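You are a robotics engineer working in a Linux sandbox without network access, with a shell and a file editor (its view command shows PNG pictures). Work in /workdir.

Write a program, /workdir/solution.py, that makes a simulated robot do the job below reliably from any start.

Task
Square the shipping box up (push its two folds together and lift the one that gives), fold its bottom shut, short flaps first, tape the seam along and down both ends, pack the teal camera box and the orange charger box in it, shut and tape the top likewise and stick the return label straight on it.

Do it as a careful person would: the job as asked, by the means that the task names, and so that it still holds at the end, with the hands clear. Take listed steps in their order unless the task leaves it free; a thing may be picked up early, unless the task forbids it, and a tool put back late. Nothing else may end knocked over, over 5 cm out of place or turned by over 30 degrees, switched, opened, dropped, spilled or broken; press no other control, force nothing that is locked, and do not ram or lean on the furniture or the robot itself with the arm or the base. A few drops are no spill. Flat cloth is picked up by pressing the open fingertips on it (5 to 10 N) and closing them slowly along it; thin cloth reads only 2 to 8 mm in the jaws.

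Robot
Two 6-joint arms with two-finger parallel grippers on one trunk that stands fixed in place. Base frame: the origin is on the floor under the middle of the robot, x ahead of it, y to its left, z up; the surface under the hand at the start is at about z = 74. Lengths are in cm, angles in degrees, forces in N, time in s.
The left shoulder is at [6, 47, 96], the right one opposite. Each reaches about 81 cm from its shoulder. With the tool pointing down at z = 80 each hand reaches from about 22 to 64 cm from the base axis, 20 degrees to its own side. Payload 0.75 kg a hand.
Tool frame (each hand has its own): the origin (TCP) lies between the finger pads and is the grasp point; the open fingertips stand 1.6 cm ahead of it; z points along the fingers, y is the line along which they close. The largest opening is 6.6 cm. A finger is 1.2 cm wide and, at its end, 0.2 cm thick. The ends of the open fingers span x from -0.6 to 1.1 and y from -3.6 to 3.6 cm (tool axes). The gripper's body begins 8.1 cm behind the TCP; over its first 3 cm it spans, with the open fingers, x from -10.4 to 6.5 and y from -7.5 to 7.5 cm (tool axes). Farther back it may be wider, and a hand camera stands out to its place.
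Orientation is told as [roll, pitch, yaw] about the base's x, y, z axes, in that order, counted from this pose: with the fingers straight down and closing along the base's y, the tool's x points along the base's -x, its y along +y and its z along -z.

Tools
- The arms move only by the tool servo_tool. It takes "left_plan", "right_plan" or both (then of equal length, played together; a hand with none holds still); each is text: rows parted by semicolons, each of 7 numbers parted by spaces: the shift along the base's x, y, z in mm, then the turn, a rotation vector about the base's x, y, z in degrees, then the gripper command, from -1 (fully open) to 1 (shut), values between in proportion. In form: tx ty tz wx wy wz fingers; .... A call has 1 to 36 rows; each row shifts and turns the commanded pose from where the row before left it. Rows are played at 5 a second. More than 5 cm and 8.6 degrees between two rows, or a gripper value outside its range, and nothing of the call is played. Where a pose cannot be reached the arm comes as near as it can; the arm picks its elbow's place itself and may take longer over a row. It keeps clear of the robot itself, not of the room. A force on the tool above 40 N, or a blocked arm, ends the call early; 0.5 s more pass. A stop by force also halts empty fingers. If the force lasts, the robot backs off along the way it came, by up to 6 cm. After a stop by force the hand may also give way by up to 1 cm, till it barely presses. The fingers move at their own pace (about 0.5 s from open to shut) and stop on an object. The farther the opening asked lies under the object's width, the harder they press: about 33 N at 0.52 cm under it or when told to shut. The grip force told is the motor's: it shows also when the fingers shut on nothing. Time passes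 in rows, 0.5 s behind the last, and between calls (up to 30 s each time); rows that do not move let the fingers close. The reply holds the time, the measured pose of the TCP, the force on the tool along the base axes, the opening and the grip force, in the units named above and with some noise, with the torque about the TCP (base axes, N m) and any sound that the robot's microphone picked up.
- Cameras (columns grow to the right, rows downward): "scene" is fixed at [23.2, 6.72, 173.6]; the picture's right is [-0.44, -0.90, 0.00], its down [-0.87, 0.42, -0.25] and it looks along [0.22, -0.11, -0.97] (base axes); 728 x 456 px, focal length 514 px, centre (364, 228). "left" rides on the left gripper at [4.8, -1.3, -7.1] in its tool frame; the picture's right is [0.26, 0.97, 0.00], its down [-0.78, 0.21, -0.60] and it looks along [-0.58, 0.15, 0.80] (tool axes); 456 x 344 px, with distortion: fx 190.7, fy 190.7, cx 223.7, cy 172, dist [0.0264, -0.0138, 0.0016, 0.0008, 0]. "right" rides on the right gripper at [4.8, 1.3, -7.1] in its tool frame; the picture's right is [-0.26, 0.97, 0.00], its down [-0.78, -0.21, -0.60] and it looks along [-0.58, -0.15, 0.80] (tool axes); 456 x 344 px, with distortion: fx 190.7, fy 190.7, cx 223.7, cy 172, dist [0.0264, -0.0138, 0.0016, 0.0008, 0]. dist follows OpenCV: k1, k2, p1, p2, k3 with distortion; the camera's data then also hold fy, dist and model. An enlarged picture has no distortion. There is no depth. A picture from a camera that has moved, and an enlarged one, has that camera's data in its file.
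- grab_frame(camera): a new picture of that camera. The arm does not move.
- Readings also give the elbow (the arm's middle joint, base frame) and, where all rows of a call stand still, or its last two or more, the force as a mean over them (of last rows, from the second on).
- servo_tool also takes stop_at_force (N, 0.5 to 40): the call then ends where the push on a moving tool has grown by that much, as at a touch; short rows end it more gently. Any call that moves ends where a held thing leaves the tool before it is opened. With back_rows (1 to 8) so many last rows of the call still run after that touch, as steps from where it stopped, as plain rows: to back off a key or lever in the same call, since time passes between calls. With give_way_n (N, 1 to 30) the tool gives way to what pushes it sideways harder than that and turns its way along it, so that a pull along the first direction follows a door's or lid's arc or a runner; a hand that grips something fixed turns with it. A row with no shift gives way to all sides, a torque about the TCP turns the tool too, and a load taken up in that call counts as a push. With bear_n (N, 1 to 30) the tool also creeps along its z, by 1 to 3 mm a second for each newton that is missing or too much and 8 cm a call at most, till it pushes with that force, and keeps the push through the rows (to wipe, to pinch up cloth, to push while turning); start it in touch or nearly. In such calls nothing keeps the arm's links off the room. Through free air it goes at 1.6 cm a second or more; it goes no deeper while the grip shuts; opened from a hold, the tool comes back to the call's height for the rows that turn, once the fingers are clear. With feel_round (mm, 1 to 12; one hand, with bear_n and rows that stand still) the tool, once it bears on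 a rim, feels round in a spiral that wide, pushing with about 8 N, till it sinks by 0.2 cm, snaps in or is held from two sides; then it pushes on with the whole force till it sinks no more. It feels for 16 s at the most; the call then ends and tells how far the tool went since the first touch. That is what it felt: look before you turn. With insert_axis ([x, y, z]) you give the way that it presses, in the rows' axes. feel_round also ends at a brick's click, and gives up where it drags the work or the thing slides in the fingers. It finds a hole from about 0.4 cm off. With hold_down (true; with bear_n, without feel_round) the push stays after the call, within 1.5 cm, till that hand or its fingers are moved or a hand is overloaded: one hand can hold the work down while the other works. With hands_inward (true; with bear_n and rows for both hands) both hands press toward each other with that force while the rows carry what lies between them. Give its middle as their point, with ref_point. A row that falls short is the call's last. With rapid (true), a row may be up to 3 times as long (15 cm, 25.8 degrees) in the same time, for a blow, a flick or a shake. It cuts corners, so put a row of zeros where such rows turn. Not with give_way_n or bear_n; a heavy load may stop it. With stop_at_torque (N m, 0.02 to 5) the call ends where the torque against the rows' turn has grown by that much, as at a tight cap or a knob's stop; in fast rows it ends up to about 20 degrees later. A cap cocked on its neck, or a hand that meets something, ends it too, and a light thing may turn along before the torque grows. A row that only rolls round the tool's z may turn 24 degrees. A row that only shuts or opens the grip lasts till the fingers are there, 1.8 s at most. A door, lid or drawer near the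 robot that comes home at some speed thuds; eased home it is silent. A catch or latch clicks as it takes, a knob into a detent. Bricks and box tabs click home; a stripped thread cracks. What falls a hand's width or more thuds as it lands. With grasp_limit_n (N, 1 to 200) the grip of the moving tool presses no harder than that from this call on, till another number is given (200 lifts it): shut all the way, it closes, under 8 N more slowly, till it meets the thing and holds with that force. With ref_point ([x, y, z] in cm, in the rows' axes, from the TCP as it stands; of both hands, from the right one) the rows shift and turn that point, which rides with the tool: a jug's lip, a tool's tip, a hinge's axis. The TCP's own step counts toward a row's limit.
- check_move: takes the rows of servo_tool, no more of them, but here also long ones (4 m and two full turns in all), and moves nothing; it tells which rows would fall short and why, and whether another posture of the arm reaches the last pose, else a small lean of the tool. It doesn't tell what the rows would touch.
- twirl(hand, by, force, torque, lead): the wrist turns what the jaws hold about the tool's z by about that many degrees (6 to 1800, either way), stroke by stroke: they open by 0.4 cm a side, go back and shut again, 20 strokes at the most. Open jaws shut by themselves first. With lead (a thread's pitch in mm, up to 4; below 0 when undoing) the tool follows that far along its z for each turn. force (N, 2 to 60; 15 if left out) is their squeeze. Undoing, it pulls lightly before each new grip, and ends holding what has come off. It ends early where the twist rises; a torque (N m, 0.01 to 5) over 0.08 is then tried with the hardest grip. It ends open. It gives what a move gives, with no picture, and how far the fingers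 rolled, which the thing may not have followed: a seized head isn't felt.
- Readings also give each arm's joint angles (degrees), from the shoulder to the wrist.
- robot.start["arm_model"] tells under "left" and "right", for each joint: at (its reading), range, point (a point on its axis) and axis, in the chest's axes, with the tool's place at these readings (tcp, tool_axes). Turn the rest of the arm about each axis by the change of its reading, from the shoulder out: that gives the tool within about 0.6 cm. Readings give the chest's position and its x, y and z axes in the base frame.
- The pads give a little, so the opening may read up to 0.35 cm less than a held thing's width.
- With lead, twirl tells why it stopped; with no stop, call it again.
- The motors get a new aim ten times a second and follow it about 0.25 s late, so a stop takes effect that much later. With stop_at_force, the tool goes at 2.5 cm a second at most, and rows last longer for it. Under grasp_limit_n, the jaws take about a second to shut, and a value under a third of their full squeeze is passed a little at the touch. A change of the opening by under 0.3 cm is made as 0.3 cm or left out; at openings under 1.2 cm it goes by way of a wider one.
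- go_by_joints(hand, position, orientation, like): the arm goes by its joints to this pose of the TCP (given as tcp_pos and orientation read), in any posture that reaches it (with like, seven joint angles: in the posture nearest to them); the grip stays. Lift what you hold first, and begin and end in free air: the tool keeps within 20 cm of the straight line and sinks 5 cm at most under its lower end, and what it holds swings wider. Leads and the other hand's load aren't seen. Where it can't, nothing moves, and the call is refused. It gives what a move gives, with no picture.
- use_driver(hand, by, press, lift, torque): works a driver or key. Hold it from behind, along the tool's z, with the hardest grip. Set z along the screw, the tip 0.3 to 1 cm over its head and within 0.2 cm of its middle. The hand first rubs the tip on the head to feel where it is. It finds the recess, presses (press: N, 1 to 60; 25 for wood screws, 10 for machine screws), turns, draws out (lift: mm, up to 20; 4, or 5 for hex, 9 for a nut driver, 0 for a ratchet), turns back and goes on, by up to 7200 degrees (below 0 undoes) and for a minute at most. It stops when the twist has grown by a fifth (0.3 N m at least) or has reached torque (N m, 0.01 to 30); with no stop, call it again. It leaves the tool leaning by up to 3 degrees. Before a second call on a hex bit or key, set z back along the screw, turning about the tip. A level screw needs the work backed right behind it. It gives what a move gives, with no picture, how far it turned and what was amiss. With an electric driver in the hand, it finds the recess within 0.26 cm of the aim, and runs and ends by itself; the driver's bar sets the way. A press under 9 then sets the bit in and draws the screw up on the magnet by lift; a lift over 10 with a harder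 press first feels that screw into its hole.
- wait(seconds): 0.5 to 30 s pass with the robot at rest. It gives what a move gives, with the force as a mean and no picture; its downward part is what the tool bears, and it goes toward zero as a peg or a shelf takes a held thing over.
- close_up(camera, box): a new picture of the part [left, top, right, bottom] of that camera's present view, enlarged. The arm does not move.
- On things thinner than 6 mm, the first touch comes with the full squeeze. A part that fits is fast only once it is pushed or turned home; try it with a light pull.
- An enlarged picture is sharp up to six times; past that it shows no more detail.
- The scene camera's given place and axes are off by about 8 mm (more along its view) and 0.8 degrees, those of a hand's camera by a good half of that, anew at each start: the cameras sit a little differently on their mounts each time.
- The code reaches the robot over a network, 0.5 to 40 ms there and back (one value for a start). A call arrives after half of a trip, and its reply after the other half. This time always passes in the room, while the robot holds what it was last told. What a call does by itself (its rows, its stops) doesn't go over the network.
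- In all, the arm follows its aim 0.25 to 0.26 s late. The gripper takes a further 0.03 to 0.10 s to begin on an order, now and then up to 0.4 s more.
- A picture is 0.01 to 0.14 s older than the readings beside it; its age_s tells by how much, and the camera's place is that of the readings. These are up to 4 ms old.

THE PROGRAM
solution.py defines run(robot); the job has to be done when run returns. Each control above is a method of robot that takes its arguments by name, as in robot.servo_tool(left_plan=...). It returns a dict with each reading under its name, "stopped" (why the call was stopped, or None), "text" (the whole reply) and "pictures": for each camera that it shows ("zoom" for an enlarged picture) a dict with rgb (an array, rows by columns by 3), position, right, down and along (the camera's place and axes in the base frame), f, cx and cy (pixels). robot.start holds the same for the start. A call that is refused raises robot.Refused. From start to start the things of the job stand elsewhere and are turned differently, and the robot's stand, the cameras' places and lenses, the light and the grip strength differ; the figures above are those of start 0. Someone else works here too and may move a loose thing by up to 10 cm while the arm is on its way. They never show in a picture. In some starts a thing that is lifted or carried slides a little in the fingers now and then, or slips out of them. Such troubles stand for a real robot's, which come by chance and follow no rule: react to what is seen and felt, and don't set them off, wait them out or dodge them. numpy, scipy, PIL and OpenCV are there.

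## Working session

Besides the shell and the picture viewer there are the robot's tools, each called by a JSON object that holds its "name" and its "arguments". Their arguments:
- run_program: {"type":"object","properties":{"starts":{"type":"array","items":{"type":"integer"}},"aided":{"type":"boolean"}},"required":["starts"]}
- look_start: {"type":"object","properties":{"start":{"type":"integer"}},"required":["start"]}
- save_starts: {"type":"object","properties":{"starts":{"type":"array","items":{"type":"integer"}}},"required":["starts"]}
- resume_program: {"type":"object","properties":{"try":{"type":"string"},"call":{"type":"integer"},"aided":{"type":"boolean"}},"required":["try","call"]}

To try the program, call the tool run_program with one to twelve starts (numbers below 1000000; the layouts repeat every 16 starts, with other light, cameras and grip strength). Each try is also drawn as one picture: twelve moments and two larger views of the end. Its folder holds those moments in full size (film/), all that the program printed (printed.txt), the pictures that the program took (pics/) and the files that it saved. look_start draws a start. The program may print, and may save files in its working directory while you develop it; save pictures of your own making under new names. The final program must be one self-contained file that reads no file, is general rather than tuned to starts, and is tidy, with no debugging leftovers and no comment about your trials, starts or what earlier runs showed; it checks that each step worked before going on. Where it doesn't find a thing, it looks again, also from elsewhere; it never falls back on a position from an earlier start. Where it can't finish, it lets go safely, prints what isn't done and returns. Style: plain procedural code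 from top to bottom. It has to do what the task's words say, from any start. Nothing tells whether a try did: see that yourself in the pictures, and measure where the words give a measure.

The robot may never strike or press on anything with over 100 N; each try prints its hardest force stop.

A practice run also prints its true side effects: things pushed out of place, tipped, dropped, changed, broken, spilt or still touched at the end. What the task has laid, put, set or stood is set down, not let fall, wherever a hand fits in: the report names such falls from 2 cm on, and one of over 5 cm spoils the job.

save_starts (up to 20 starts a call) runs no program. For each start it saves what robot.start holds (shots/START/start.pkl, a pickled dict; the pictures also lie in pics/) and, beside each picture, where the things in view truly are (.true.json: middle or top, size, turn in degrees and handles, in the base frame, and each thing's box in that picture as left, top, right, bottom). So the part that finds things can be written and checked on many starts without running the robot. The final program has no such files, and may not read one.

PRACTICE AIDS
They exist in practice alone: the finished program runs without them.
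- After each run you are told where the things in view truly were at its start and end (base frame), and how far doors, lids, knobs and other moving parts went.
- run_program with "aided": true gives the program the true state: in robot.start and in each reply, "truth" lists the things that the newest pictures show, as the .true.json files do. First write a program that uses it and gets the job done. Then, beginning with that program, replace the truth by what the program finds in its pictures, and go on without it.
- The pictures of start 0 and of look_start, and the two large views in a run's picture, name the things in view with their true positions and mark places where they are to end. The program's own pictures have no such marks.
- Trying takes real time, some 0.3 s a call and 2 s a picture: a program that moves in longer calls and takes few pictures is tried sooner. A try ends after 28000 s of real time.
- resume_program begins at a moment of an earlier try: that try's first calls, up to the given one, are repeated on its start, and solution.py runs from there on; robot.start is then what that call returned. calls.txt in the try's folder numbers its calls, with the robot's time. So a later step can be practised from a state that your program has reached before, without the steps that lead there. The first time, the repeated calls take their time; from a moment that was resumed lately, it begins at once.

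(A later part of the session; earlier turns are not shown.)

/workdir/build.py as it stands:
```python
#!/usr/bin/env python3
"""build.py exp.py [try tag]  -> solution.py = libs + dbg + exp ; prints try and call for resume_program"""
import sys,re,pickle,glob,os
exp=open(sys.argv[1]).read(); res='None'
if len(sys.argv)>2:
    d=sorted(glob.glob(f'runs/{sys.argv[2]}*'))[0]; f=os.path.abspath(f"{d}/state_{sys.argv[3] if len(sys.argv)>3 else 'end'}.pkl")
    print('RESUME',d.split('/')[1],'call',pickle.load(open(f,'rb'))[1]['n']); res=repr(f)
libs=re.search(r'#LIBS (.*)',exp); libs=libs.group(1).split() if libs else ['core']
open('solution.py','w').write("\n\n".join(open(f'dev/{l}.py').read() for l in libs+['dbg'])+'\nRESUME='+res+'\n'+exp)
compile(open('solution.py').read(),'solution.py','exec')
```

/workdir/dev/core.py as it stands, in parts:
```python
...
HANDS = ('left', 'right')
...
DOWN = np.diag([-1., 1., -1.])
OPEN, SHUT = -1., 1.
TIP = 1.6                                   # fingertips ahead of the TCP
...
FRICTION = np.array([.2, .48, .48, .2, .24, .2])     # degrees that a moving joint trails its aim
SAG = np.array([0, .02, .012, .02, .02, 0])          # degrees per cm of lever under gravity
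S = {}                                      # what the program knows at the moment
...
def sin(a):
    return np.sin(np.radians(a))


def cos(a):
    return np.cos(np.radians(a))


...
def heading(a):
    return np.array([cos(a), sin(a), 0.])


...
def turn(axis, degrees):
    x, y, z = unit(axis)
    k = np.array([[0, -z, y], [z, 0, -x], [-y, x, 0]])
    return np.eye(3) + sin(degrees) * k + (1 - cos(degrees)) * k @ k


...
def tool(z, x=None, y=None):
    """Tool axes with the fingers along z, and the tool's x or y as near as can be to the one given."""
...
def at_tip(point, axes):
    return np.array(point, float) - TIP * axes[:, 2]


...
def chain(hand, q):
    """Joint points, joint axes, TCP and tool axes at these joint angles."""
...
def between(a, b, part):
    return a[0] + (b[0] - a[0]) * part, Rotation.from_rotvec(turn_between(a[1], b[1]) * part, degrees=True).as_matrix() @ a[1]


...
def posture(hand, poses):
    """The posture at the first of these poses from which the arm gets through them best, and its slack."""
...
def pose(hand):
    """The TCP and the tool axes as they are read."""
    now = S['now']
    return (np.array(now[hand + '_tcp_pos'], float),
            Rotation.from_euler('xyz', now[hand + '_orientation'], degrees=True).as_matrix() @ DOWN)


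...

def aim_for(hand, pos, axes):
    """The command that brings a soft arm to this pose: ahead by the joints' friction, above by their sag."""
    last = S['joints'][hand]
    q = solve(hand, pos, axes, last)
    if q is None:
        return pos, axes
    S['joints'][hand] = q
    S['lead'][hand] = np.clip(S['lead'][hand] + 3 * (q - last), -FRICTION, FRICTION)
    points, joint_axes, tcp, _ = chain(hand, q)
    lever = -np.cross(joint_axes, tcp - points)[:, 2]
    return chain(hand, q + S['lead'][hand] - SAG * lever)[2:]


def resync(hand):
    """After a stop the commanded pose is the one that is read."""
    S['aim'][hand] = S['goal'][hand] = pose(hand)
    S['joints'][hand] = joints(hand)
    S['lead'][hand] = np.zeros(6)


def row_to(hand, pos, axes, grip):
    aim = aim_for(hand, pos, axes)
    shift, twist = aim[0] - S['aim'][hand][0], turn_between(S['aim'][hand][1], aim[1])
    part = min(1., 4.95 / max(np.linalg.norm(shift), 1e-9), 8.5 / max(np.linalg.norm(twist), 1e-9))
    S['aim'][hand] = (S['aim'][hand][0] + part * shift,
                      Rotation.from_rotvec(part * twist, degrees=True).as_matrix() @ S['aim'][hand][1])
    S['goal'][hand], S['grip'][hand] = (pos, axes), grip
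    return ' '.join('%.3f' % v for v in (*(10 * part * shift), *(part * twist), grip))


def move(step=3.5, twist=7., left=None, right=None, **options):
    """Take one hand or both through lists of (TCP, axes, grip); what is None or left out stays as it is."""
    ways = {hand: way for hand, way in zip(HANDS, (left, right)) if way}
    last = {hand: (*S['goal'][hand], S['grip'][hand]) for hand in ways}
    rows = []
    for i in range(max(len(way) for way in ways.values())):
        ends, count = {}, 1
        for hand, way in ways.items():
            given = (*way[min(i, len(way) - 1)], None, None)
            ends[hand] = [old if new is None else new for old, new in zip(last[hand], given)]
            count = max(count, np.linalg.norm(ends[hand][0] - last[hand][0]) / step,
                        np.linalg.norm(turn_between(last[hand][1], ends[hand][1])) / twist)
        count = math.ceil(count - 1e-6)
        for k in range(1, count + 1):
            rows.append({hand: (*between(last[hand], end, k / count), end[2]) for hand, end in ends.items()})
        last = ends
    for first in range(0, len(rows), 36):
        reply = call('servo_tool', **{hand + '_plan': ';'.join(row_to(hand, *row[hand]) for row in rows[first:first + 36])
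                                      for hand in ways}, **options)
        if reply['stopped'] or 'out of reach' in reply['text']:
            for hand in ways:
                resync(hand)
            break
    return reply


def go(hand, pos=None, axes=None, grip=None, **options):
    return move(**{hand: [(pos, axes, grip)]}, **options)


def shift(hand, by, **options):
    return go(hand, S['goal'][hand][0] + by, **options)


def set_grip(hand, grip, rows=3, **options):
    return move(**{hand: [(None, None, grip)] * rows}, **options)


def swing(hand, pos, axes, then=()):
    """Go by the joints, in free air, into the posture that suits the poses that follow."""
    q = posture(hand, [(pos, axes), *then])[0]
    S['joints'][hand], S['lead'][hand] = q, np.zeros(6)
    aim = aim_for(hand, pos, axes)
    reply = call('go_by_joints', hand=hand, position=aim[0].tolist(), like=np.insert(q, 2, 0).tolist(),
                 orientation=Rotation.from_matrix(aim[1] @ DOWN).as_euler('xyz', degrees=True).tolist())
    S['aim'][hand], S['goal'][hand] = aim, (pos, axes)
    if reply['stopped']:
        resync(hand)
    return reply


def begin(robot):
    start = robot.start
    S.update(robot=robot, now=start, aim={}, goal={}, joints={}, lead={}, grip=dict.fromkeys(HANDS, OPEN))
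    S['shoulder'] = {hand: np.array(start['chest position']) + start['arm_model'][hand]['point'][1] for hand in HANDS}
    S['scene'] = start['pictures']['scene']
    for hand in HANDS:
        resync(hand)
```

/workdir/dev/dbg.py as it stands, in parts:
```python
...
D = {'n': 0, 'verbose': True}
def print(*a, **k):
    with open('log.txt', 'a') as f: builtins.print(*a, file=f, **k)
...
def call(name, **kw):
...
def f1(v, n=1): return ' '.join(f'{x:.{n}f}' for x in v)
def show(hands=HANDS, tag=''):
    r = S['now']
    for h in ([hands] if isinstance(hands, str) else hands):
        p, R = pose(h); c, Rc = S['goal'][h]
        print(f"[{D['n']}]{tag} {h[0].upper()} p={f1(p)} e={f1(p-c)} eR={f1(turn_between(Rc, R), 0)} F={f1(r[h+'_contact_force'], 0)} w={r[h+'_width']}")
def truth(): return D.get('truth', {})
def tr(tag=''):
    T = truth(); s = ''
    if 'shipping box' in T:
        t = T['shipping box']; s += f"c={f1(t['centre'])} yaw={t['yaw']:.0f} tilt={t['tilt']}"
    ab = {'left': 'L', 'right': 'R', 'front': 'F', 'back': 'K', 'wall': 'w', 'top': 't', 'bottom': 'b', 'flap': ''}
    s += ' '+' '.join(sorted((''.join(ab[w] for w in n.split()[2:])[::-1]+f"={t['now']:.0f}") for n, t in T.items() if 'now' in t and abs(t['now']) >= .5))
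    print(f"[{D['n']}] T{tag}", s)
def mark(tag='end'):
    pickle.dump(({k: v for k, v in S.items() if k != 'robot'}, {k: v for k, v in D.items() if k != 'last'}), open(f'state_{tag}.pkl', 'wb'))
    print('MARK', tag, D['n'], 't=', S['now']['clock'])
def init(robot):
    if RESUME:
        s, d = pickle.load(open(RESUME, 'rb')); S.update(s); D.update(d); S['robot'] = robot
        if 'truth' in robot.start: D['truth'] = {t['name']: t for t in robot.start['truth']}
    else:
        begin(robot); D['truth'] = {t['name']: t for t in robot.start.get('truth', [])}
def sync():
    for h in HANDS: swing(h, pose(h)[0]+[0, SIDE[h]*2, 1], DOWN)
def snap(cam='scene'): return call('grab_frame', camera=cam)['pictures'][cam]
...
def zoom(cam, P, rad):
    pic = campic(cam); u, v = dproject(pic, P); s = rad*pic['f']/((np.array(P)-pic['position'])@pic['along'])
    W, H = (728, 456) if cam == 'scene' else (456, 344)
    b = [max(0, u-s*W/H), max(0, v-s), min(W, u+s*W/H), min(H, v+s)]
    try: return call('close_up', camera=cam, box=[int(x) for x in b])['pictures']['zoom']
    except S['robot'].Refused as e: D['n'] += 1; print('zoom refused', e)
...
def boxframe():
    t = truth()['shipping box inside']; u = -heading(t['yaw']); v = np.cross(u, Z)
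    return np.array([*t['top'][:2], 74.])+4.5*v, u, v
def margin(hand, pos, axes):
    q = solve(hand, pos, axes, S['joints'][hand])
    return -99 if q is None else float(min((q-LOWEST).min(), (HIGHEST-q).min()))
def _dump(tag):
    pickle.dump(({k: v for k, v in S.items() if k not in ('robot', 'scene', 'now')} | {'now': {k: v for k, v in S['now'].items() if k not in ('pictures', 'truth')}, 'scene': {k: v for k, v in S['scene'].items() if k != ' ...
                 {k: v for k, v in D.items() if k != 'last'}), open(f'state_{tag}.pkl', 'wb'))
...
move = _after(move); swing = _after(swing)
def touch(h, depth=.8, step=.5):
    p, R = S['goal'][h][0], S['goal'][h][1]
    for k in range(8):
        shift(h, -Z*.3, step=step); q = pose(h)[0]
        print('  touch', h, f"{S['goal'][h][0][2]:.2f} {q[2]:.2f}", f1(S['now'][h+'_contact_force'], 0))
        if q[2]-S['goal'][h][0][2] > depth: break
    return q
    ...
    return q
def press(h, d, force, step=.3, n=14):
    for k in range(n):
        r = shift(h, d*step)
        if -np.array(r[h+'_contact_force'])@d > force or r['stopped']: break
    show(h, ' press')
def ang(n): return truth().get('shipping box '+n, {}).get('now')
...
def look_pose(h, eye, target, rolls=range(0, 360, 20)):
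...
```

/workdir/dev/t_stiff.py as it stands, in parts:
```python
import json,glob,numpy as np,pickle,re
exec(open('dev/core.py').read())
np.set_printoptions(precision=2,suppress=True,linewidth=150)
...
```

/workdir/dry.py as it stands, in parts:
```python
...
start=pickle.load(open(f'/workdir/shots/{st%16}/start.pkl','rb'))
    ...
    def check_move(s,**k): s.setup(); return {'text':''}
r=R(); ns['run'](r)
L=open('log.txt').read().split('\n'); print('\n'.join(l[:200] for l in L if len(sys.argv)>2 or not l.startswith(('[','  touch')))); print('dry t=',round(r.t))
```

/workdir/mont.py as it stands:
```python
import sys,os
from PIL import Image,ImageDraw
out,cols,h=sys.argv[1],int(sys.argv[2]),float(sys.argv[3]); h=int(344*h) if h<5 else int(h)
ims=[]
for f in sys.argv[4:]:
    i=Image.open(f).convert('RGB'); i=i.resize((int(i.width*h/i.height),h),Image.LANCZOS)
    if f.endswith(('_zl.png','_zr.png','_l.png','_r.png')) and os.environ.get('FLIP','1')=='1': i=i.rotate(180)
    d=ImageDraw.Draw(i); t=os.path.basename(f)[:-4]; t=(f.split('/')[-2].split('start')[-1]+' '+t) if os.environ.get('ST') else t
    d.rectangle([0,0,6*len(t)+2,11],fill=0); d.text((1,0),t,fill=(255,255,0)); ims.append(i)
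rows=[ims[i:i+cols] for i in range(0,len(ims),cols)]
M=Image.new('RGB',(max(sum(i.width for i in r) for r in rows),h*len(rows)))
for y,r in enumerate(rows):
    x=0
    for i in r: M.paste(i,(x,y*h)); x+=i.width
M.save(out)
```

```bash
cd /workdir; python3 - <<'E'
s=open('dev/core.py').read()
s=s.replace("S = {}  ","GIVE = np.array([.5, .22, .21, .7, .45, .7]) / 100    # degrees that a joint yields per N cm\nS = {}  ")
s=s.replace('''def aim_for(hand, pos, axes):
    """The command that brings a soft arm to this pose: ahead by the joints' friction, above by their sag."""''','''def aim_for(hand, pos, axes, push):
    """The command that brings a soft arm to this pose and makes it push there with this force."""''')
s=s.replace('''    S['joints'][hand] = q
    S['lead'][hand] = np.clip(S['lead'][hand] + 3 * (q - last), -FRICTION, FRICTION)
    points, joint_axes, tcp, _ = chain(hand, q)
    lever = -np.cross(joint_axes, tcp - points)[:, 2]
    return chain(hand, q + S['lead'][hand] - SAG * lever)[2:]''','''    points, joint_axes, tcp, _ = chain(hand, q)
    levers = np.cross(joint_axes, tcp - points)
    change = q - last + .3 * GIVE * (levers @ (push - S['push'][hand]))
    S['joints'][hand], S['push'][hand] = q, push
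    S['lead'][hand] = np.clip(S['lead'][hand] + 3 * change, -FRICTION, FRICTION)
    return chain(hand, q + S['lead'][hand] + SAG * levers[:, 2] + GIVE * (levers @ push))[2:]''')
s=s.replace("    S['lead'][hand] = np.zeros(6)\n\n\ndef row_to(hand, pos, axes, grip):\n    aim = aim_for(hand, pos, axes)","    S['lead'][hand], S['push'][hand] = np.zeros(6), FREE\n\n\ndef row_to(hand, pos, axes, grip, push):\n    aim = aim_for(hand, pos, axes, push)")
s=s.replace("OPEN, SHUT = -1., 1.","FREE = np.zeros(3)\nOPEN, SHUT = -1., 1.")
s=s.replace("lists of (TCP, axes, grip); what","lists of (TCP, axes, grip, push); what")
s=s.replace("(*S['goal'][hand], S['grip'][hand]) for hand in ways}","(*S['goal'][hand], S['grip'][hand], S['push'][hand]) for hand in ways}")
s=s.replace("len(way) - 1)], None, None)","len(way) - 1)], None, None, None)")
s=s.replace("""last[hand][1], ends[hand][1])) / twist)""","""last[hand][1], ends[hand][1])) / twist,
                        np.linalg.norm(ends[hand][3] - last[hand][3]) / 4)""")
s=s.replace("""rows.append({hand: (*between(last[hand], end, k / count), end[2]) for hand, end in ends.items()})""","""rows.append({hand: (*between(last[hand], end, k / count), end[2], last[hand][3] + (end[3] - last[hand][3]) * k / count)
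                         for hand, end in ends.items()})""")
s=s.replace("""def go(hand, pos=None, axes=None, grip=None, **options):
    return move(**{hand: [(pos, axes, grip)]}, **options)""","""def go(hand, pos=None, axes=None, grip=None, push=None, **options):
    return move(**{hand: [(pos, axes, grip, push)]}, **options)""")
s=s.replace("    aim = aim_for(hand, pos, axes)\n    reply = call('go_by","    aim = aim_for(hand, pos, axes, FREE)\n    reply = call('go_by")
s=s.replace("lead={}, grip","lead={}, push={}, grip")
s=s.replace('''def swing(hand''','''def force(hand):
    return np.array(S['now'][hand + '_contact_force'], float)


def touch(hand, way=-Z, reach=4., step=.25):
    """Feel along this way in short steps till the hand is held up; gives the TCP there, or None."""
    behind, borne = [], []
    for _ in range(int(reach / step)):
        stopped = shift(hand, step * way)['stopped']
        behind.append((S['goal'][hand][0] - pose(hand)[0]) @ way)
        borne.append(-force(hand) @ way)
        if stopped or borne[-1] > 20 or (behind[-1] - min(behind) > .25 and borne[-1] > max(min(borne) + 4, 10)):
            go(hand, S['goal'][hand][0] - way * behind[-1])
            return S['goal'][hand][0]
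    return None


def swing(hand''')
open('dev/core.py','w').write(s)
s=open('dev/dbg.py').read()
i=s.index("def touch(h, depth"); j=s.index("def press(h")
s=s[:i]+'''_touch = touch
def touch(h, *a, **k):
    n = D['n']; q = _touch(h, *a, **k); print('  touch', h, D['n']-n, None if q is None else f1(q, 2), f1(force(h), 0)); return q
def best(hand, tips, z, pref=0, **k):
    R = tool(z, **k); tips = np.reshape(tips, (-1, 3))
    return max((R, R@np.diag([-1, -1, 1])), key=lambda R: min(posture(hand, [(at_tip(t, R), R) for t in tips])[1], 15)-R[2, 0]*20)
'''+s[j:]
i=s.index("def margin(hand"); j=s.index("def _dump")
s=s[:i]+s[j:]
s=s.replace("S['robot'] = robot\n","S['robot'] = robot; S.setdefault('push', dict.fromkeys(HANDS, FREE))\n")
open('dev/dbg.py','w').write(s)
E
cat > dev/e15.py <<'E'
def guntest():
    g=np.array([49.7,-45.2,76.9]); a=heading(17); b=np.cross(Z,a)
    c,u,v=boxframe()
    R=tool(-Z,x=-a); G=g-a*9.3-b*1.7
    go('right',G+Z*8,R,OPEN); go('right',G-Z*.2,step=1.5)
    set_grip('right',SHUT,6,grasp_limit_n=8)
    shift('right',Z*30+a*8,step=1); call('wait',seconds=2)
    set_grip('right',SHUT,6,grasp_limit_n=200)
    m=u; ROL=np.array([-.3,-4.,25.9])
    Rg=lambda psi: tool(-m*cos(psi)-Z*sin(psi),y=-m*sin(psi)+Z*cos(psi))
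    at=lambda P,psi:(P-Rg(psi)@ROL,Rg(psi))
    P=c-u*18-v*9+Z*2.5
    swing('right',*at(P+Z*6,100),[at(P,100),at(P,128)])
    p,R=look_pose('left',P+u*8-v*16+Z*7,P+u*3); swing('left',p+Z*8,R); go('left',p); mark('over')
    for psi in (100,114,128):
        go('right',*at(P+Z*3,psi),twist=3); touch('right',reach=6); go('right',push=-Z*12); show('right'); zoom('left',P+Z*2,7)
        shift('right',m*6,step=.5); show('right'); zoom('left',P+Z*2+m*3,7); go('right',S['goal']['right'][0]+Z*3,push=FREE)
def exp(robot):
    init(robot); sync()
    if VAR==1: return guntest()
    c,u,v=boxframe()
    L=c-u*3; RL=best('left',L,-u*sin(30)-Z*cos(30),y=v)
    s=-15
    E=c+u*s-v*13.1; H=c+u*s-v*5.1+Z*.9
    RR=tool(v*sin(55)-Z*cos(55),x=-u); low=RR[:,1]*np.sign(-RR[2,1])
    at=lambda P: at_tip(P,RR)-3.3*low
    way=[(at(E-u*8+Z*15),RR),(at(E),RR),(at(E+v*12+Z*6),RR)]
    swing('right',*way[0],way[1:])
    swing('left',at_tip(L+Z*20+u*8,RL),RL,[(at_tip(L,RL),RL)])
    move(left=[(at_tip(L+Z*6,RL),RL,-1)],right=[(at(E-v*1.5+Z*8),RR,-1)])
    move(left=[(at_tip(L+Z*2,RL),RL,-1)],right=[(at(E-v*1.5+Z*1.5),RR,-1)],step=1)
    touch('left'); go('left',push=-Z*20); show('left'); snap(); tr()
    q=touch('right'); off=Z*(q-at(E))[2]
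    go('right',q+Z*.7); go('right',q+Z*.2,step=.3); go('right',q+Z*.2+v*2.8,step=.5); show('right'); snap(); tr()
    move(right=[(q+Z*.9+v*2.8,),(q+Z*1+v*4,)],step=.3); snap(); tr()
    arc=lambda a,r=6: at(H+r*(-v*cos(a)+Z*sin(a)))+off
    move(right=[(arc(a),) for a in range(10,141,10)],step=.8); show(); call('wait',seconds=5); snap(); tr()
    move(right=[(arc(a),) for a in range(140,39,-20)],step=1.2); snap(); tr()
    c,u,v=boxframe()
    RP=tool(v*sin(45)-Z*cos(45),x=-u); P=c-u*14.5-v*6.5
    move(right=[(at_tip(P-v*6+Z*3,RP),RP),(None,None,1),(None,),(at_tip(P+Z*1.2,RP),RP)],step=1.2)
    go('left',push=FREE); shift('left',Z*10)
    touch('right'); go('right',push=-Z*20); show('right'); snap(); tr()
    c,u,v=boxframe(); G=c-u*7.5-v*6.8+Z*6.5; K=c-u*27-v*5.5+Z*.4
    RL=best('left',G,-u*sin(40)-Z*cos(40),y=v)
    swing('left',at_tip(G,RL)-RL[:,2]*8,RL,[(at_tip(G,RL),RL)]); go('left',G,step=1.5); set_grip('left',SHUT,5); show('left'); mark('pinch')
    G=G+v*1.3
    for a in (5,10,20,30,45,60):
        T=turn(np.cross(u,Z),a); go('left',K+T@(G-K),turn(np.cross(u,Z),a*.2)@RL,step=1); show(); snap(); tr()
    mark()
E
python3 build.py dev/e15.py; cat > /tmp/p.py <<'E'
s=open('/workdir/dry.py').read()
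s=s.replace("r=R(); ns['run'](r)","""ns['_touch']=lambda h,way=-ns['Z'],reach=4,step=.25: (ns['shift'](h,way*1.2),S['goal'][h][0])[1]
r=R(); ns['run'](r)""")
open('/workdir/dry.py','w').write(s)
E
python3 /tmp/p.py; python3 dry.py 3; python3 dry.py 19
```

```text
  !![17] right other arm 3.7
  !![20] right other arm 3.2
  !![26] right table 74.6
MARK pinch 30 t= 47.00000000000008
  !![39] left LIMIT (0, None)
  !![41] left LIMIT (0, None)
MARK end 42 t= 55.00000000000015

dry t= 55
MARK over 11 t= 26.39999999999997

dry t= 48
```

```bash
cd /workdir; sed -i 's/a\*.2)@RL/-a*.4)@RL/' dev/e15.py; python3 build.py dev/e15.py; python3 dry.py 3
```

```text
  !![17] right other arm 3.7
  !![20] right other arm 3.2
  !![26] right table 74.6
MARK pinch 30 t= 47.00000000000008
  !![41] left LIMIT (3, None)
MARK end 42 t= 55.00000000000015

dry t= 55
```

{"name": "run_program", "arguments": {"starts": [3,19], "aided": true}}

```text
start 3: the program ran to its end; ended at 73 s after 64 calls; force stops 0; side effects: parcel left bottom is still touched; parcel back bottom is still touched; parcel right bottom is still touched; picture: runs/032_start3/film.png
truly, at the start (base frame, cm): shipping box middle [41.5, 0.0, 74.2], turned -70.0 degrees; teal camera box middle [47.2, 26.9, 76.1], turned -158.0 degrees; shipping box inside top [37.3, -1.5, 82.3], turned -70.0 degrees; orange charger box middle [33.0, 24.6, 75.7], turned 14.0 degrees; return label middle [61.4, 30.5, 81.5], turned -112.0 degrees; shipping box left bottom flap middle [32.3, -0.1, 74.8], turned to 0.0 degrees (shut 90.0, open 0.0); shipping box front bottom flap middle [32.9, -3.1, 74.2], turned to 0.0 degrees (shut 90.0, open 0.0); shipping box left wall middle [40.5, 2.8, 74.8], turned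 to 2.0 degrees (shut 90.0, open 0.0); shipping box back bottom flap middle [38.3, -18.2, 75.1], turned to 0.0 degrees (shut 90.0, open 0.0); shipping box back wall middle [46.9, -15.1, 75.1], turned to 178.0 degrees (shut 90.0, open 0.0); shipping box left top flap middle [48.7, 5.8, 74.8], turned to 0.0 degrees (shut 90.0, open 0.0); shipping box front top flap middle [50.1, 3.0, 74.2], turned to 0.0 degrees (shut 90.0, open 0.0); shipping box back top flap middle [55.5, -12.0, 75.1], turned to 0.0 degrees (shut 90.0, open 0.0); label feeder middle [63.8, 29.5, 77.7], turned -112.0 degrees
truly, at the end (base frame, cm): shipping box middle [43.3, -4.5, 83.1], turned -69.0 degrees; teal camera box middle [47.2, 26.9, 76.1], turned -158.0 degrees; orange charger box middle [33.0, 24.6, 75.7], turned 14.0 degrees; return label middle [61.4, 30.5, 81.5], turned -112.0 degrees; shipping box right bottom flap middle [40.1, -21.2, 74.2], turned to 0.8 degrees (shut 90.0, open 0.0); shipping box back bottom flap middle [45.1, -24.6, 85.7], turned to -90.8 degrees (shut 90.0, open 0.0); shipping box right wall middle [48.4, -18.3, 74.2], turned to 53.4 degrees (shut 90.0, open 0.0); shipping box front bottom flap middle [34.7, -7.4, 82.9], turned to -3.3 degrees (shut 90.0, open 0.0); shipping box back wall middle [48.8, -19.8, 83.4], turned to 126.6 degrees (shut 90.0, open 0.0); shipping box left bottom flap middle [35.6, -8.9, 91.5], turned to 8.6 degrees (shut 90.0, open 0.0); shipping box left wall middle [43.7, -6.0, 92.3], turned to 53.4 degrees (shut 90.0, open 0.0); shipping box back top flap middle [57.4, -16.7, 83.5], turned to 0.0 degrees (shut 90.0, open 0.0); shipping box right top flap middle [56.6, -15.3, 74.3], turned to -0.0 degrees (shut 90.0, open 0.0);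 shipping box left top flap middle [52.0, -3.1, 92.4], turned to 0.0 degrees (shut 90.0, open 0.0); shipping box front top flap middle [51.9, -1.4, 83.2], turned to 0.0 degrees (shut 90.0, open 0.0); red tape gun middle [49.7, -45.2, 76.9], turned 17.0 degrees
truly, parts that move: shipping box left bottom flap turns from 90 (shut) to 0 (open) degrees: 0 at the start, 0 to 8.6 on the way, 8.6 at the end; shipping box front bottom flap turns from 90 (shut) to 0 (open) degrees: 0 at the start, -3.3 to 0.2 on the way, -3.3 at the end; shipping box left wall turns from 90 (shut) to 0 (open) degrees: 2 at the start, 2 to 53.4 on the way, 53.4 at the end; shipping box back bottom flap turns from 90 (shut) to 0 (open) degrees: 0 at the start, -137.6 to 0 on the way, -90.8 at the end; shipping box back wall turns from 90 (shut) to 0 (open) degrees: 178 at the start, 126.6 to 178 on the way, 126.6 at the end; shipping box left top flap turns from 90 (shut) to 0 (open) degrees: 0 at the start, 0 to 0 on the way, 0 at the end; shipping box front top flap turns from 90 (shut) to 0 (open) degrees: 0 at the start, 0 to 0.1 on the way, 0 at the end; shipping box back top flap turns from 90 (shut) to 0 (open) degrees: 0 at the start, 0 to 0 on the way, 0 at the end

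start 19: the program ran to its end; ended at 22 s after 9 calls; force stops 0; side effects: tape gun is still touched; picture: runs/032_start19/film.png
truly, at the start (base frame, cm): shipping box middle [41.5, 0.0, 74.2], turned -70.0 degrees; teal camera box middle [47.2, 26.9, 76.1], turned -158.0 degrees; shipping box inside top [37.3, -1.5, 82.3], turned -70.0 degrees; orange charger box middle [33.0, 24.6, 75.7], turned 14.0 degrees; return label middle [61.4, 30.5, 81.5], turned -112.0 degrees; shipping box left bottom flap middle [32.3, -0.1, 74.8], turned to 0.0 degrees (shut 90.0, open 0.0); label feeder middle [63.8, 29.5, 77.7], turned -112.0 degrees; shipping box front bottom flap middle [32.9, -3.1, 74.2], turned to 0.0 degrees (shut 90.0, open 0.0); shipping box left wall middle [40.5, 2.8, 74.8], turned to 2.0 degrees (shut 90.0, open 0.0); shipping box left top flap middle [48.7, 5.8, 74.8], turned to 0.0 degrees (shut 90.0, open 0.0); shipping box back bottom flap middle [38.3, -18.2, 75.1], turned to 0.0 degrees (shut 90.0, open 0.0); shipping box front top flap middle [50.1, 3.0, 74.2], turned to 0.0 degrees (shut 90.0, open 0.0); shipping box back wall middle [46.9, -15.1, 75.1], turned to 178.0 degrees (shut 90.0, open 0.0); shipping box back top flap middle [55.5, -12.0, 75.1], turned to 0.0 degrees (shut 90.0, open 0.0)
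truly, at the end (base frame, cm): shipping box middle [41.5, 0.0, 74.2], turned -70.0 degrees; teal camera box middle [47.2, 26.9, 76.1], turned -158.0 degrees; shipping box inside top [37.3, -1.5, 82.3], turned -70.0 degrees; orange charger box middle [33.0, 24.6, 75.7], turned 14.0 degrees; return label middle [61.4, 30.5, 81.5], turned -112.0 degrees; red tape gun middle [49.1, -46.6, 94.2], turned -108.0 degrees; label feeder middle [63.8, 29.5, 77.7], turned -112.0 degrees; shipping box left top flap middle [48.7, 5.8, 74.8], turned to 0.0 degrees (shut 90.0, open 0.0); shipping box left wall middle [40.5, 2.8, 74.8], turned to 2.0 degrees (shut 90.0, open 0.0); shipping box front top flap middle [50.1, 3.0, 74.2], turned to 0.0 degrees (shut 90.0, open 0.0); shipping box left bottom flap middle [32.3, -0.1, 74.8], turned to 0.0 degrees (shut 90.0, open 0.0); shipping box front bottom flap middle [32.9, -3.1, 74.2], turned to 0.0 degrees (shut 90.0, open 0.0); shipping box right bottom flap middle [39.7, -20.9, 74.5], turned to -0.0 degrees (shut 90.0, open 0.0); shipping box right wall middle [47.9, -17.9, 74.5], turned to 2.0 degrees (shut 90.0, open 0.0); shipping box back bottom flap middle [38.3, -18.2, 75.1], turned to 0.0 degrees (shut 90.0, open 0.0); shipping box back wall middle [46.9, -15.1, 75.1], turned to 178.0 degrees (shut 90.0, open 0.0)
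truly, parts that move: shipping box left bottom flap turns from 90 (shut) to 0 (open) degrees: 0 at the start, 0 to 0 on the way, 0 at the end; shipping box front bottom flap turns from 90 (shut) to 0 (open) degrees: 0 at the start, 0 to 0 on the way, 0 at the end; shipping box left wall turns from 90 (shut) to 0 (open) degrees: 2 at the start, 2 to 2 on the way, 2 at the end; shipping box left top flap turns from 90 (shut) to 0 (open) degrees: 0 at the start, 0 to 0 on the way, 0 at the end; shipping box back bottom flap turns from 90 (shut) to 0 (open) degrees: 0 at the start, 0 to 0 on the way, 0 at the end; shipping box front top flap turns from 90 (shut) to 0 (open) degrees: 0 at the start, 0 to 0 on the way, 0 at the end; shipping box back wall turns from 90 (shut) to 0 (open) degrees: 178 at the start, 178 to 178 on the way, 178 at the end; shipping box back top flap turns from 90 (shut) to 0 (open) degrees: 0 at the start, 0 to 0 on the way, 0 at the end
```

```bash
cd /workdir; ./l 032 120; python3 mont.py pics/m.png 3 1 runs/032_start19/p*zl.png
```

```text
== 032_start19
  File "solution.py", line 415, in guntest
    swing('right',*at(P+Z*6,100),[at(P,100),at(P,128)])
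    ~~~~~^^^^^^^^^^^^^^^^^^^^^^^^^^^^^^^^^^^^^^^^^^^^^^
  File "solution.py", line 356, in g
    r = f(*a, **k); _dump(D['n'])
  File "solution.py", line 269, in swing
    reply = call('go_by_joints', hand=hand, position=aim[0].tolist(), like=np.insert(q, 2, 0).tolist(),
                 orientation=Rotation.from_matrix(aim[1] @ DOWN).as_euler('xyz', degrees=True).tolist())
  File "solution.py", line 294, in call
    r = _call(name, **kw); D['n'] += 1; D['last'] = r
  File "solution.py", line 170, in call
    reply = getattr(S['robot'], name)(**arguments)
           ~~~~~~~~~~~~^^
Refused: it found no way there; nothing moved

== 032_start3
  touch left 7 42.28 -2.03 77.22 9 -11 -5
[14] L p=42.2 -2.2 77.2 e=-0.1 -0.2 -0.1 eR=-0 1 1 F=4 -6 17 w=6.58
[15] T c=41.7 -0.3 74.2 yaw=-70 tilt=0 wK=178 wL=2
  touch right 10 33.49 -18.85 77.53 3 6 -11
[28] R p=35.9 -17.7 77.9 e=-0.2 0.2 0.1 eR=0 -0 0 F=-7 -6 8 w=6.6
[29] T c=41.7 -0.2 74.2 yaw=-70 tilt=0 bK=-2 wK=178 wL=2
[31] T c=41.7 -0.2 74.2 yaw=-70 tilt=0 bK=-6 wK=178 wL=2
[32] L p=42.3 -2.0 77.1 e=-0.0 0.0 -0.1 eR=-0 1 2 F=4 -4 20 w=6.58
[32] R p=46.5 -13.6 82.7 e=-0.3 0.5 0.4 eR=0 -0 1 F=-10 -6 6 w=6.6
[34] T c=41.8 -0.1 74.2 yaw=-70 tilt=0 bK=-138 wK=178 wL=2
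[36] T c=41.8 -0.1 74.2 yaw=-70 tilt=0 bK=-80 wK=178 wL=2
  touch right 9 39.62 -16.40 75.18 4 6 -7
[49] R p=39.6 -16.6 75.1 e=-0.0 -0.2 -0.1 eR=-0 -0 -0 F=4 4 18 w=0.0
[50] T c=41.7 -0.1 74.5 yaw=-70 tilt=2 bK=-80 wK=178 wL=2
[53] L p=39.8 -9.2 81.2 e=1.6 0.5 0.7 eR=-0 -1 1 F=-4 10 3 w=0.25
MARK pinch 53 t= 64.7
[54] L p=40.0 -9.3 81.8 e=0.4 0.5 -0.4 eR=1 0 0 F=1 0 -4 w=0.25
[54] R p=39.6 -16.6 75.1 e=-0.0 -0.2 -0.1 eR=-0 -0 -0 F=3 2 18 w=0.0
[55] T c=41.7 -0.1 74.8 yaw=-70 tilt=3 bK=-88 wK=176 wL=4
[56] L p=40.2 -9.7 82.4 e=0.4 0.9 -1.4 eR=1 1 0 F=-4 8 -6 w=0.25
[56] R p=39.6 -16.6 75.1 e=-0.0 -0.3 -0.1 eR=-0 0 -0 F=3 0 19 w=0.0
[57] T c=41.9 -0.3 75.2 yaw=-70 tilt=6 bK=-89 wK=174 wL=6
[58] L p=40.9 -11.6 86.0 e=0.4 0.8 -0.8 eR=1 1 0 F=-3 9 -2 w=0.25
[58] R p=39.7 -16.8 75.1 e=0.0 -0.4 -0.1 eR=-0 0 -1 F=1 2 20 w=0.0
[59] T c=42.1 -0.8 77.6 yaw=-70 tilt=18 bK=-89 wK=162 wL=18
[60] L p=41.7 -14.0 89.2 e=0.5 0.6 -0.2 eR=1 -0 0 F=-11 19 0 w=0.25
[60] R p=39.6 -16.7 75.1 e=0.0 -0.3 -0.1 eR=-0 0 -1 F=1 1 21 w=0.0
[61] T c=42.4 -1.7 79.8 yaw=-70 tilt=30 bK=-88 wK=150 wL=30
[62] L p=43.0 -18.3 92.5 e=0.3 0.4 -0.0 eR=1 -0 0 F=-14 22 -0 w=0.25
[62] R p=39.6 -16.8 75.1 e=0.0 -0.4 -0.1 eR=-0 0 -1 F=2 0 20 w=0.0
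[63] T c=43.0 -3.6 82.4 yaw=-69 tilt=47 bK=-89 bR=1 wK=133 wL=47
[64] >> left hand out of reach, approached as far as the arm can: row 3 (row 3: joint 2 at its end (1 is at the shoulder
[64] L p=43.9 -20.1 93.3 e=0.0 0.0 0.0 eR=0 0 0 F=-9 16 11 w=0.25
[64] R p=39.7 -16.8 75.1 e=0.1 -0.4 -0.1 eR=-0 0 -1 F=2 1 20 w=0.0
ABORTTraceback (most recent call last):
  File "/workdir/mont.py", line 6, in <module>
    i=Image.open(f).convert('RGB'); i=i.resize((int(i.width*h/i.height),h),Image.LANCZOS)
      ~~~~~~~~~~^^^
    fp = builtins.open(filename, "rb")
FileNotFoundError: [Errno 2] No such file or directory: 'runs/032_start19/p*zl.png'
```

View /workdir/pics/m.png

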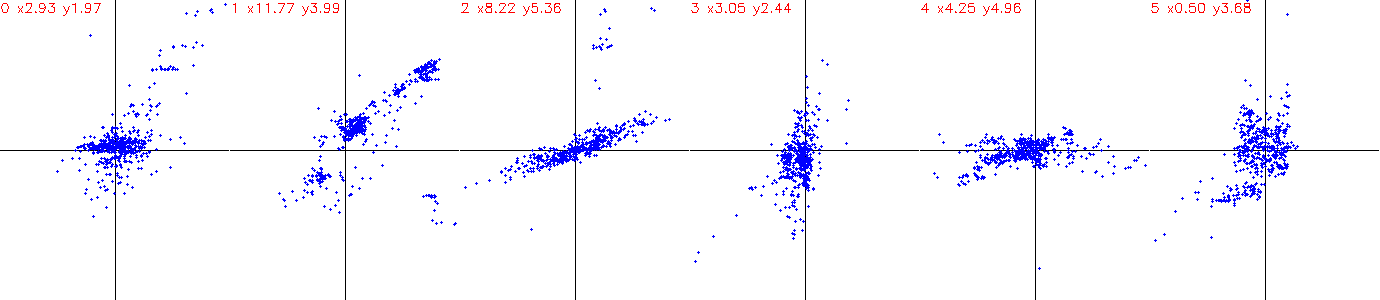

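```bash
cd /workdir
cat > dev/e16.py <<'E'
def exp(robot):
    init(robot)
    c=np.array([41.7,-.1,74]); u=-heading(-70); v=np.cross(u,Z)
    G=c-u*7.5-v*5.5+Z*6.5; K=c-u*27-v*5.5+Z*.4; RL=best('left',G,-u*sin(40)-Z*cos(40),y=v)
    move(left=[(K+turn(np.cross(u,Z),a)@(G-K),turn(np.cross(u,Z),-a*.4)@RL) for a in (35,28,22)],step=1); snap(); tr()
    set_grip('left',OPEN); shift('left',-S['goal']['left'][1][:,2]*8); snap(); tr()
    go('right',push=FREE); shift('right',Z*1.5,step=.5); shift('right',-v*8+Z*3,step=1); snap(); tr()
    t=truth()['shipping box']; c=np.array([*t['centre'][:2],74.]); u=-heading(t['yaw']); v=np.cross(u,Z); th=ang('left wall')
    F=c+u*11; K=c-u*11+Z*.35; fold=lambda a,r=16:K+r*(-u*cos(a)+Z*sin(a))
    RL=best('left',F,-u*sin(25)-Z*cos(25),y=v); RR=best('right',[fold(th),fold(90),fold(130)],u*sin(30)-Z*cos(30),y=v)
    shift('right',Z*12-u*10)
    swing('left',at_tip(F+u*2+Z*14,RL),RL); swing('right',at_tip(fold(th)-u*3+Z*8,RR),RR)
    move(left=[(at_tip(F+u*1.5+Z*1.5,RL),RL,OPEN)],right=[(at_tip(fold(th)-u*3-Z*1,RR),RR,OPEN)],step=1.5)
    q=touch('left'); go('left',q+Z*.1); mark('ready')
    for a,r in ((th,13),(th+10,13.5),(th+20,14),(60,14.5),(75,15),(90,15.5)):
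        go('right',at_tip(fold(a,r)-Z*.8+u*1.5,RR),step=.8); show(); snap(); tr()
    mark()
E
python3 build.py dev/e16.py 032_start3 63; python3 dry.py 3
```

```text
  !![17] right other arm 3.7
  !![20] right other arm 3.2
  !![26] right table 74.6
MARK pinch 30 t= 47.00000000000008
  !![41] left LIMIT (3, None)
MARK end 42 t= 55.00000000000015

dry t= 55Traceback (most recent call last):
  File "/workdir/build.py", line 7, in <module>
    print('RESUME',d.split('/')[1],'call',pickle.load(open(f,'rb'))[1]['n']); res=repr(f)
                                                      ~~~~^^^^^^^^
FileNotFoundError: [Errno 2] No such file or directory: '/workdir/runs/032_start3/state_63.pkl'
```

{"name": "resume_program", "arguments": {"try": "032_start3", "call": 63, "aided": true}}

```text
start 3: the program ran to its end; ended at 72 s after 0 calls; force stops 0; side effects: parcel back bottom is still touched; parcel right bottom is still touched; picture: runs/033_start3/film.png
truly, at the start (base frame, cm): shipping box middle [41.5, 0.0, 74.2], turned -70.0 degrees; teal camera box middle [47.2, 26.9, 76.1], turned -158.0 degrees; shipping box inside top [37.3, -1.5, 82.3], turned -70.0 degrees; orange charger box middle [33.0, 24.6, 75.7], turned 14.0 degrees; return label middle [61.4, 30.5, 81.5], turned -112.0 degrees; shipping box left bottom flap middle [32.3, -0.1, 74.8], turned to 0.0 degrees (shut 90.0, open 0.0); shipping box front bottom flap middle [32.9, -3.1, 74.2], turned to 0.0 degrees (shut 90.0, open 0.0); shipping box left wall middle [40.5, 2.8, 74.8], turned to 2.0 degrees (shut 90.0, open 0.0); shipping box back bottom flap middle [38.3, -18.2, 75.1], turned to 0.0 degrees (shut 90.0, open 0.0); shipping box back wall middle [46.9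, -15.1, 75.1], turned to 178.0 degrees (shut 90.0, open 0.0); shipping box left top flap middle [48.7, 5.8, 74.8], turned to 0.0 degrees (shut 90.0, open 0.0); shipping box front top flap middle [50.1, 3.0, 74.2], turned to 0.0 degrees (shut 90.0, open 0.0); shipping box back top flap middle [55.5, -12.0, 75.1], turned to 0.0 degrees (shut 90.0, open 0.0); label feeder middle [63.8, 29.5, 77.7], turned -112.0 degrees
truly, at the end (base frame, cm): shipping box middle [43.0, -3.6, 82.4], turned -69.0 degrees; teal camera box middle [47.2, 26.9, 76.1], turned -158.0 degrees; orange charger box middle [33.0, 24.6, 75.7], turned 14.0 degrees; return label middle [61.4, 30.5, 81.5], turned -112.0 degrees; shipping box right bottom flap middle [40.1, -21.2, 74.2], turned to 0.9 degrees (shut 90.0, open 0.0); shipping box back bottom flap middle [44.6, -23.5, 85.3], turned to -88.9 degrees (shut 90.0, open 0.0); shipping box right wall middle [48.4, -18.3, 74.2], turned to 47.2 degrees (shut 90.0, open 0.0); shipping box front bottom flap middle [34.4, -6.7, 82.2], turned to 0.2 degrees (shut 90.0, open 0.0); shipping box back wall middle [48.4, -18.9, 82.6], turned to 132.8 degrees (shut 90.0, open 0.0); shipping box left bottom flap middle [34.8, -7.2, 90.6], turned to 0.0 degrees (shut 90.0, open 0.0); shipping box left wall middle [43.1, -4.3, 90.8], turned to 47.2 degrees (shut 90.0, open 0.0); shipping box back top flap middle [57.0, -15.9, 82.8], turned to 0.0 degrees (shut 90.0, open 0.0); shipping box right top flap middle [56.6, -15.3, 74.4], turned to -0.0 degrees (shut 90.0, open 0.0); shipping box left top flap middle [51.3, -1.3, 90.9], turned to 0.0 degrees (shut 90.0, open 0.0); shipping box front top flap middle [51.6, -0.5, 82.5], turned to 0.0 degrees (shut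 90.0, open 0.0); red tape gun middle [49.7, -45.2, 76.9], turned 17.0 degrees
truly, parts that move: shipping box left bottom flap turns from 90 (shut) to 0 (open) degrees: 0 at the start, 0 to 0 on the way, 0 at the end; shipping box front bottom flap turns from 90 (shut) to 0 (open) degrees: 0 at the start, 0 to 0.2 on the way, 0.2 at the end; shipping box left wall turns from 90 (shut) to 0 (open) degrees: 2 at the start, 2 to 47.2 on the way, 47.2 at the end; shipping box back bottom flap turns from 90 (shut) to 0 (open) degrees: 0 at the start, -137.6 to 0 on the way, -88.9 at the end; shipping box back wall turns from 90 (shut) to 0 (open) degrees: 178 at the start, 132.8 to 178 on the way, 132.8 at the end; shipping box left top flap turns from 90 (shut) to 0 (open) degrees: 0 at the start, 0 to 0 on the way, 0 at the end; shipping box front top flap turns from 90 (shut) to 0 (open) degrees: 0 at the start, 0 to 0.1 on the way, 0 at the end; shipping box back top flap turns from 90 (shut) to 0 (open) degrees: 0 at the start, 0 to 0 on the way, 0 at the end
```

```bash
cd /workdir; python3 build.py dev/e16.py 032_start3 62; python3 - <<'E'
s=open('/workdir/dry.py').read()
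s=s.replace("r=R(); ns['run'](r)","""if ns['RESUME']: start['truth']=list(pickle.load(open(ns['RESUME'],'rb'))[1]['truth'].values())
r=R(); ns['run'](r)""")
open('/workdir/dry.py','w').write(s)
E
python3 dry.py 3
```

```text
RESUME 032_start3 call 62
MARK ready 77 t= 18.79999999999999
MARK end 89 t= 27.79999999999997

dry t= 28
```

{"name": "resume_program", "arguments": {"try": "032_start3", "call": 62, "aided": true}}

```text
start 3: the program ran to its end; ended at 85 s after 12 calls; force stops 0; side effects: parcel right bottom is still touched; parcel front bottom is still touched; picture: runs/034_start3/film.png
truly, at the start (base frame, cm): shipping box middle [41.5, 0.0, 74.2], turned -70.0 degrees; teal camera box middle [47.2, 26.9, 76.1], turned -158.0 degrees; shipping box inside top [37.3, -1.5, 82.3], turned -70.0 degrees; orange charger box middle [33.0, 24.6, 75.7], turned 14.0 degrees; return label middle [61.4, 30.5, 81.5], turned -112.0 degrees; shipping box left bottom flap middle [32.3, -0.1, 74.8], turned to 0.0 degrees (shut 90.0, open 0.0); shipping box front bottom flap middle [32.9, -3.1, 74.2], turned to 0.0 degrees (shut 90.0, open 0.0); shipping box left wall middle [40.5, 2.8, 74.8], turned to 2.0 degrees (shut 90.0, open 0.0); shipping box back bottom flap middle [38.3, -18.2, 75.1], turned to 0.0 degrees (shut 90.0, open 0.0); shipping box back wall middle [46.9, -15.1, 75.1], turned to 178.0 degrees (shut 90.0, open 0.0); shipping box left top flap middle [48.7, 5.8, 74.8], turned to 0.0 degrees (shut 90.0, open 0.0); shipping box front top flap middle [50.1, 3.0, 74.2], turned to 0.0 degrees (shut 90.0, open 0.0); shipping box back top flap middle [55.5, -12.0, 75.1], turned to 0.0 degrees (shut 90.0, open 0.0); label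 feeder middle [63.8, 29.5, 77.7], turned -112.0 degrees
truly, at the end (base frame, cm): shipping box middle [38.6, -13.6, 88.0], turned -72.0 degrees; teal camera box middle [47.2, 26.9, 76.1], turned -158.0 degrees; shipping box inside top [37.1, -13.6, 97.1], turned -72.0 degrees; orange charger box middle [33.0, 24.6, 75.7], turned 14.0 degrees; return label middle [61.4, 30.5, 81.5], turned -112.0 degrees; shipping box back bottom flap middle [39.9, -29.6, 95.7], turned to -79.7 degrees (shut 90.0, open 0.0); shipping box right bottom flap middle [36.6, -34.0, 92.2], turned to -0.9 degrees (shut 90.0, open 0.0); shipping box back wall middle [43.9, -28.6, 90.0], turned to 176.3 degrees (shut 90.0, open 0.0); shipping box right wall middle [44.6, -31.6, 89.3], turned to 3.7 degrees (shut 90.0, open 0.0); shipping box front bottom flap middle [30.4, -16.1, 90.9], turned to -0.4 degrees (shut 90.0, open 0.0); shipping box left bottom flap middle [30.1, -12.9, 91.6], turned to 0.0 degrees (shut 90.0, open 0.0); shipping box left wall middle [38.0, -10.6, 88.7], turned to 3.7 degrees (shut 90.0, open 0.0); shipping box back top flap middle [52.2, -26.1, 87.0], turned to 0.0 degrees (shut 90.0, open 0.0); shipping box front top flap middle [46.9, -11.1, 85.0], turned to 0.5 degrees (shut 90.0, open 0.0); shipping box left top flap middle [45.9, -8.2, 85.8], turned to -0.0 degrees (shut 90.0, open 0.0); red tape gun middle [49.7, -45.2, 76.9], turned 17.0 degrees
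truly, parts that move: shipping box left bottom flap turns from 90 (shut) to 0 (open) degrees: 0 at the start, 0 to 0 on the way, 0 at the end; shipping box front bottom flap turns from 90 (shut) to 0 (open) degrees: 0 at the start, -0.4 to 0.2 on the way, -0.4 at the end; shipping box left wall turns from 90 (shut) to 0 (open) degrees: 2 at the start, 2 to 47.2 on the way, 3.7 at the end; shipping box back bottom flap turns from 90 (shut) to 0 (open) degrees: 0 at the start, -137.6 to 0 on the way, -79.7 at the end; shipping box back wall turns from 90 (shut) to 0 (open) degrees: 178 at the start, 132.8 to 178 on the way, 176.3 at the end; shipping box left top flap turns from 90 (shut) to 0 (open) degrees: 0 at the start, 0 to 0 on the way, -0 at the end; shipping box front top flap turns from 90 (shut) to 0 (open) degrees: 0 at the start, 0 to 0.5 on the way, 0.5 at the end; shipping box back top flap turns from 90 (shut) to 0 (open) degrees: 0 at the start, 0 to 0 on the way, 0 at the end
```

```bash
cd /workdir; ./l 034 120; ./m 034 4 .6
```

```text
== 034_start3
[64] T c=42.1 -1.0 78.2 yaw=-70 tilt=21 bK=-89 bR=1 wK=159 wL=21
[67] T c=41.9 -0.4 75.5 yaw=-70 tilt=7 bK=-80 wK=173 wL=7
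[71] T c=34.4 -3.0 77.8 yaw=-71 tilt=14 bK=-80 bR=2 tF=0 wK=173 wL=7
+u*2+Z*14,RL),RL); swing('right',at_tip(fold(th)-u*3+Z*8,RR),RR)
                                            ~~~~~^^^^^^^^^^^^^^^^^^^^^^^^^^^^^^^^^^^^^^^^
  File "solution.py", line 356, in g
    r = f(*a, **k); _dump(D['n'])
  File "solution.py", line 269, in swing
    reply = call('go_by_joints', hand=hand, position=aim[0].tolist(), like=np.insert(q, 2, 0).tolist(),
                 orientation=Rotation.from_matrix(aim[1] @ DOWN).as_euler('xyz', degrees=True).tolist())
  File "solution.py", line 294, in call
    r = _call(name, **kw); D['n'] += 1; D['last'] = r
  File "solution.py", line 170, in call
    reply = getattr(S['robot'], name)(**arguments)
           ~~~~~~~~~~~~^^
Refused: it found no way there; nothing moved
```

View /workdir/pics/m.png

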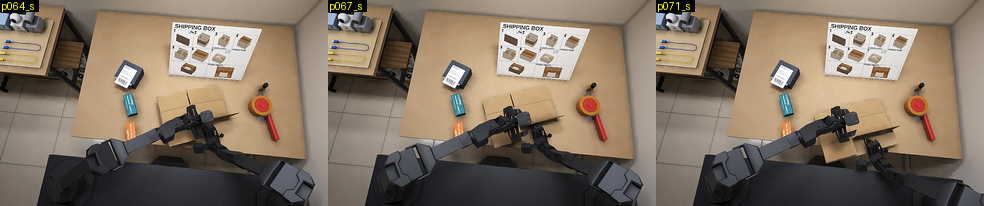

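```bash
cd /workdir
cat > dev/e17.py <<'E'
def exp(robot):
    init(robot)
    c=np.array([41.5,0,74]); u=-heading(-70); v=np.cross(u,Z)
    m=u; ROL=np.array([-.3,-4.,25.9])
    Rg=lambda psi: tool(-m*cos(psi)-Z*sin(psi),y=-m*sin(psi)+Z*cos(psi))
    at=lambda P,psi:(P-Rg(psi)@ROL,Rg(psi))
    P=c-u*18-v*9+Z*2.5
    p,R=S['goal']['right']
    move(right=[(np.array([36,-25,110.]),turn(Z,a)@R) for a in (0,60,120,170)],twist=8)
    go('right',*at(P+Z*6,100),twist=5)
    p,R=look_pose('left',P+u*14-v*10+Z*9,P+u*3); swing('left',p+Z*8,R); go('left',p); mark('over')
    for psi in (100,114,128):
        go('right',*at(P+Z*3,psi),twist=3); touch('right',reach=6); go('right',push=-Z*12); show('right'); zoom('left',P+Z*2,7)
        shift('right',m*6,step=.5); show('right'); zoom('left',P+Z*2+m*3,7); go('right',S['goal']['right'][0]+Z*3,push=FREE)
    zoom('scene',P,15)
E
python3 build.py dev/e17.py 025 held; python3 dry.py 3
```

```text
RESUME 025_start3 call 16
  !![17] right LIMIT (0, array([ 32.,  -1.,  81.,   0., 100., 222.]))
  !![17] right fast (0, array([ 32.,  -1.,  81.,   0., 100., 222.]))
MARK over 20 t= 10.700000000000001

dry t= 32
```

```bash
cd /workdir; python3 - <<'E'
import pickle,numpy as np
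s,d=pickle.load(open('runs/025_start3/state_held.pkl','rb'))
print(d['n'],s['goal']['right'],s['joints'],s['now']['right_joint angles'],s['now']['right_orientation'])
E
cat runs/025_start3/calls.txt | cut -c1-100 | tail -22
```

```text
16 (array([ 36., -18., 108.]), array([[-1.00000000e+00,  2.11763365e-17,  0.00000000e+00],
       [-2.11763365e-17,  1.00000000e+00,  0.00000000e+00],
       [ 0.00000000e+00,  0.00000000e+00, -1.00000000e+00]])) {'left': array([41.98932136,  9.34614342, 89.53945015,  0.        , 81.11440643,
       41.98932136]), 'right': array([43.99014508, 11.81925261, 70.79466283,  0.        , 97.38608456,
       43.99014508])} [44.2, 12.1, 0.0, 71.0, 0.2, 97.4, 43.8] [-0.2, 0.5, 0.4]
7 14.6 s servo_tool
8 16.6 s servo_tool
9 18.5 s servo_tool
10 21.0 s servo_tool
11 22.7 s servo_tool
12 25.3 s wait
13 27.0 s servo_tool
14 27.0 s grab_frame
15 30.2 s servo_tool
16 30.2 s close_up
17 32.4 s servo_tool
18 34.5 s servo_tool
19 36.6 s servo_tool
20 40.2 s servo_tool
21 42.9 s servo_tool
22 45.4 s wait
23 48.1 s servo_tool
24 50.6 s wait
25 52.1 s servo_tool
26 54.7 s wait
27 59.2 s servo_tool
28 61.7 s wait
```

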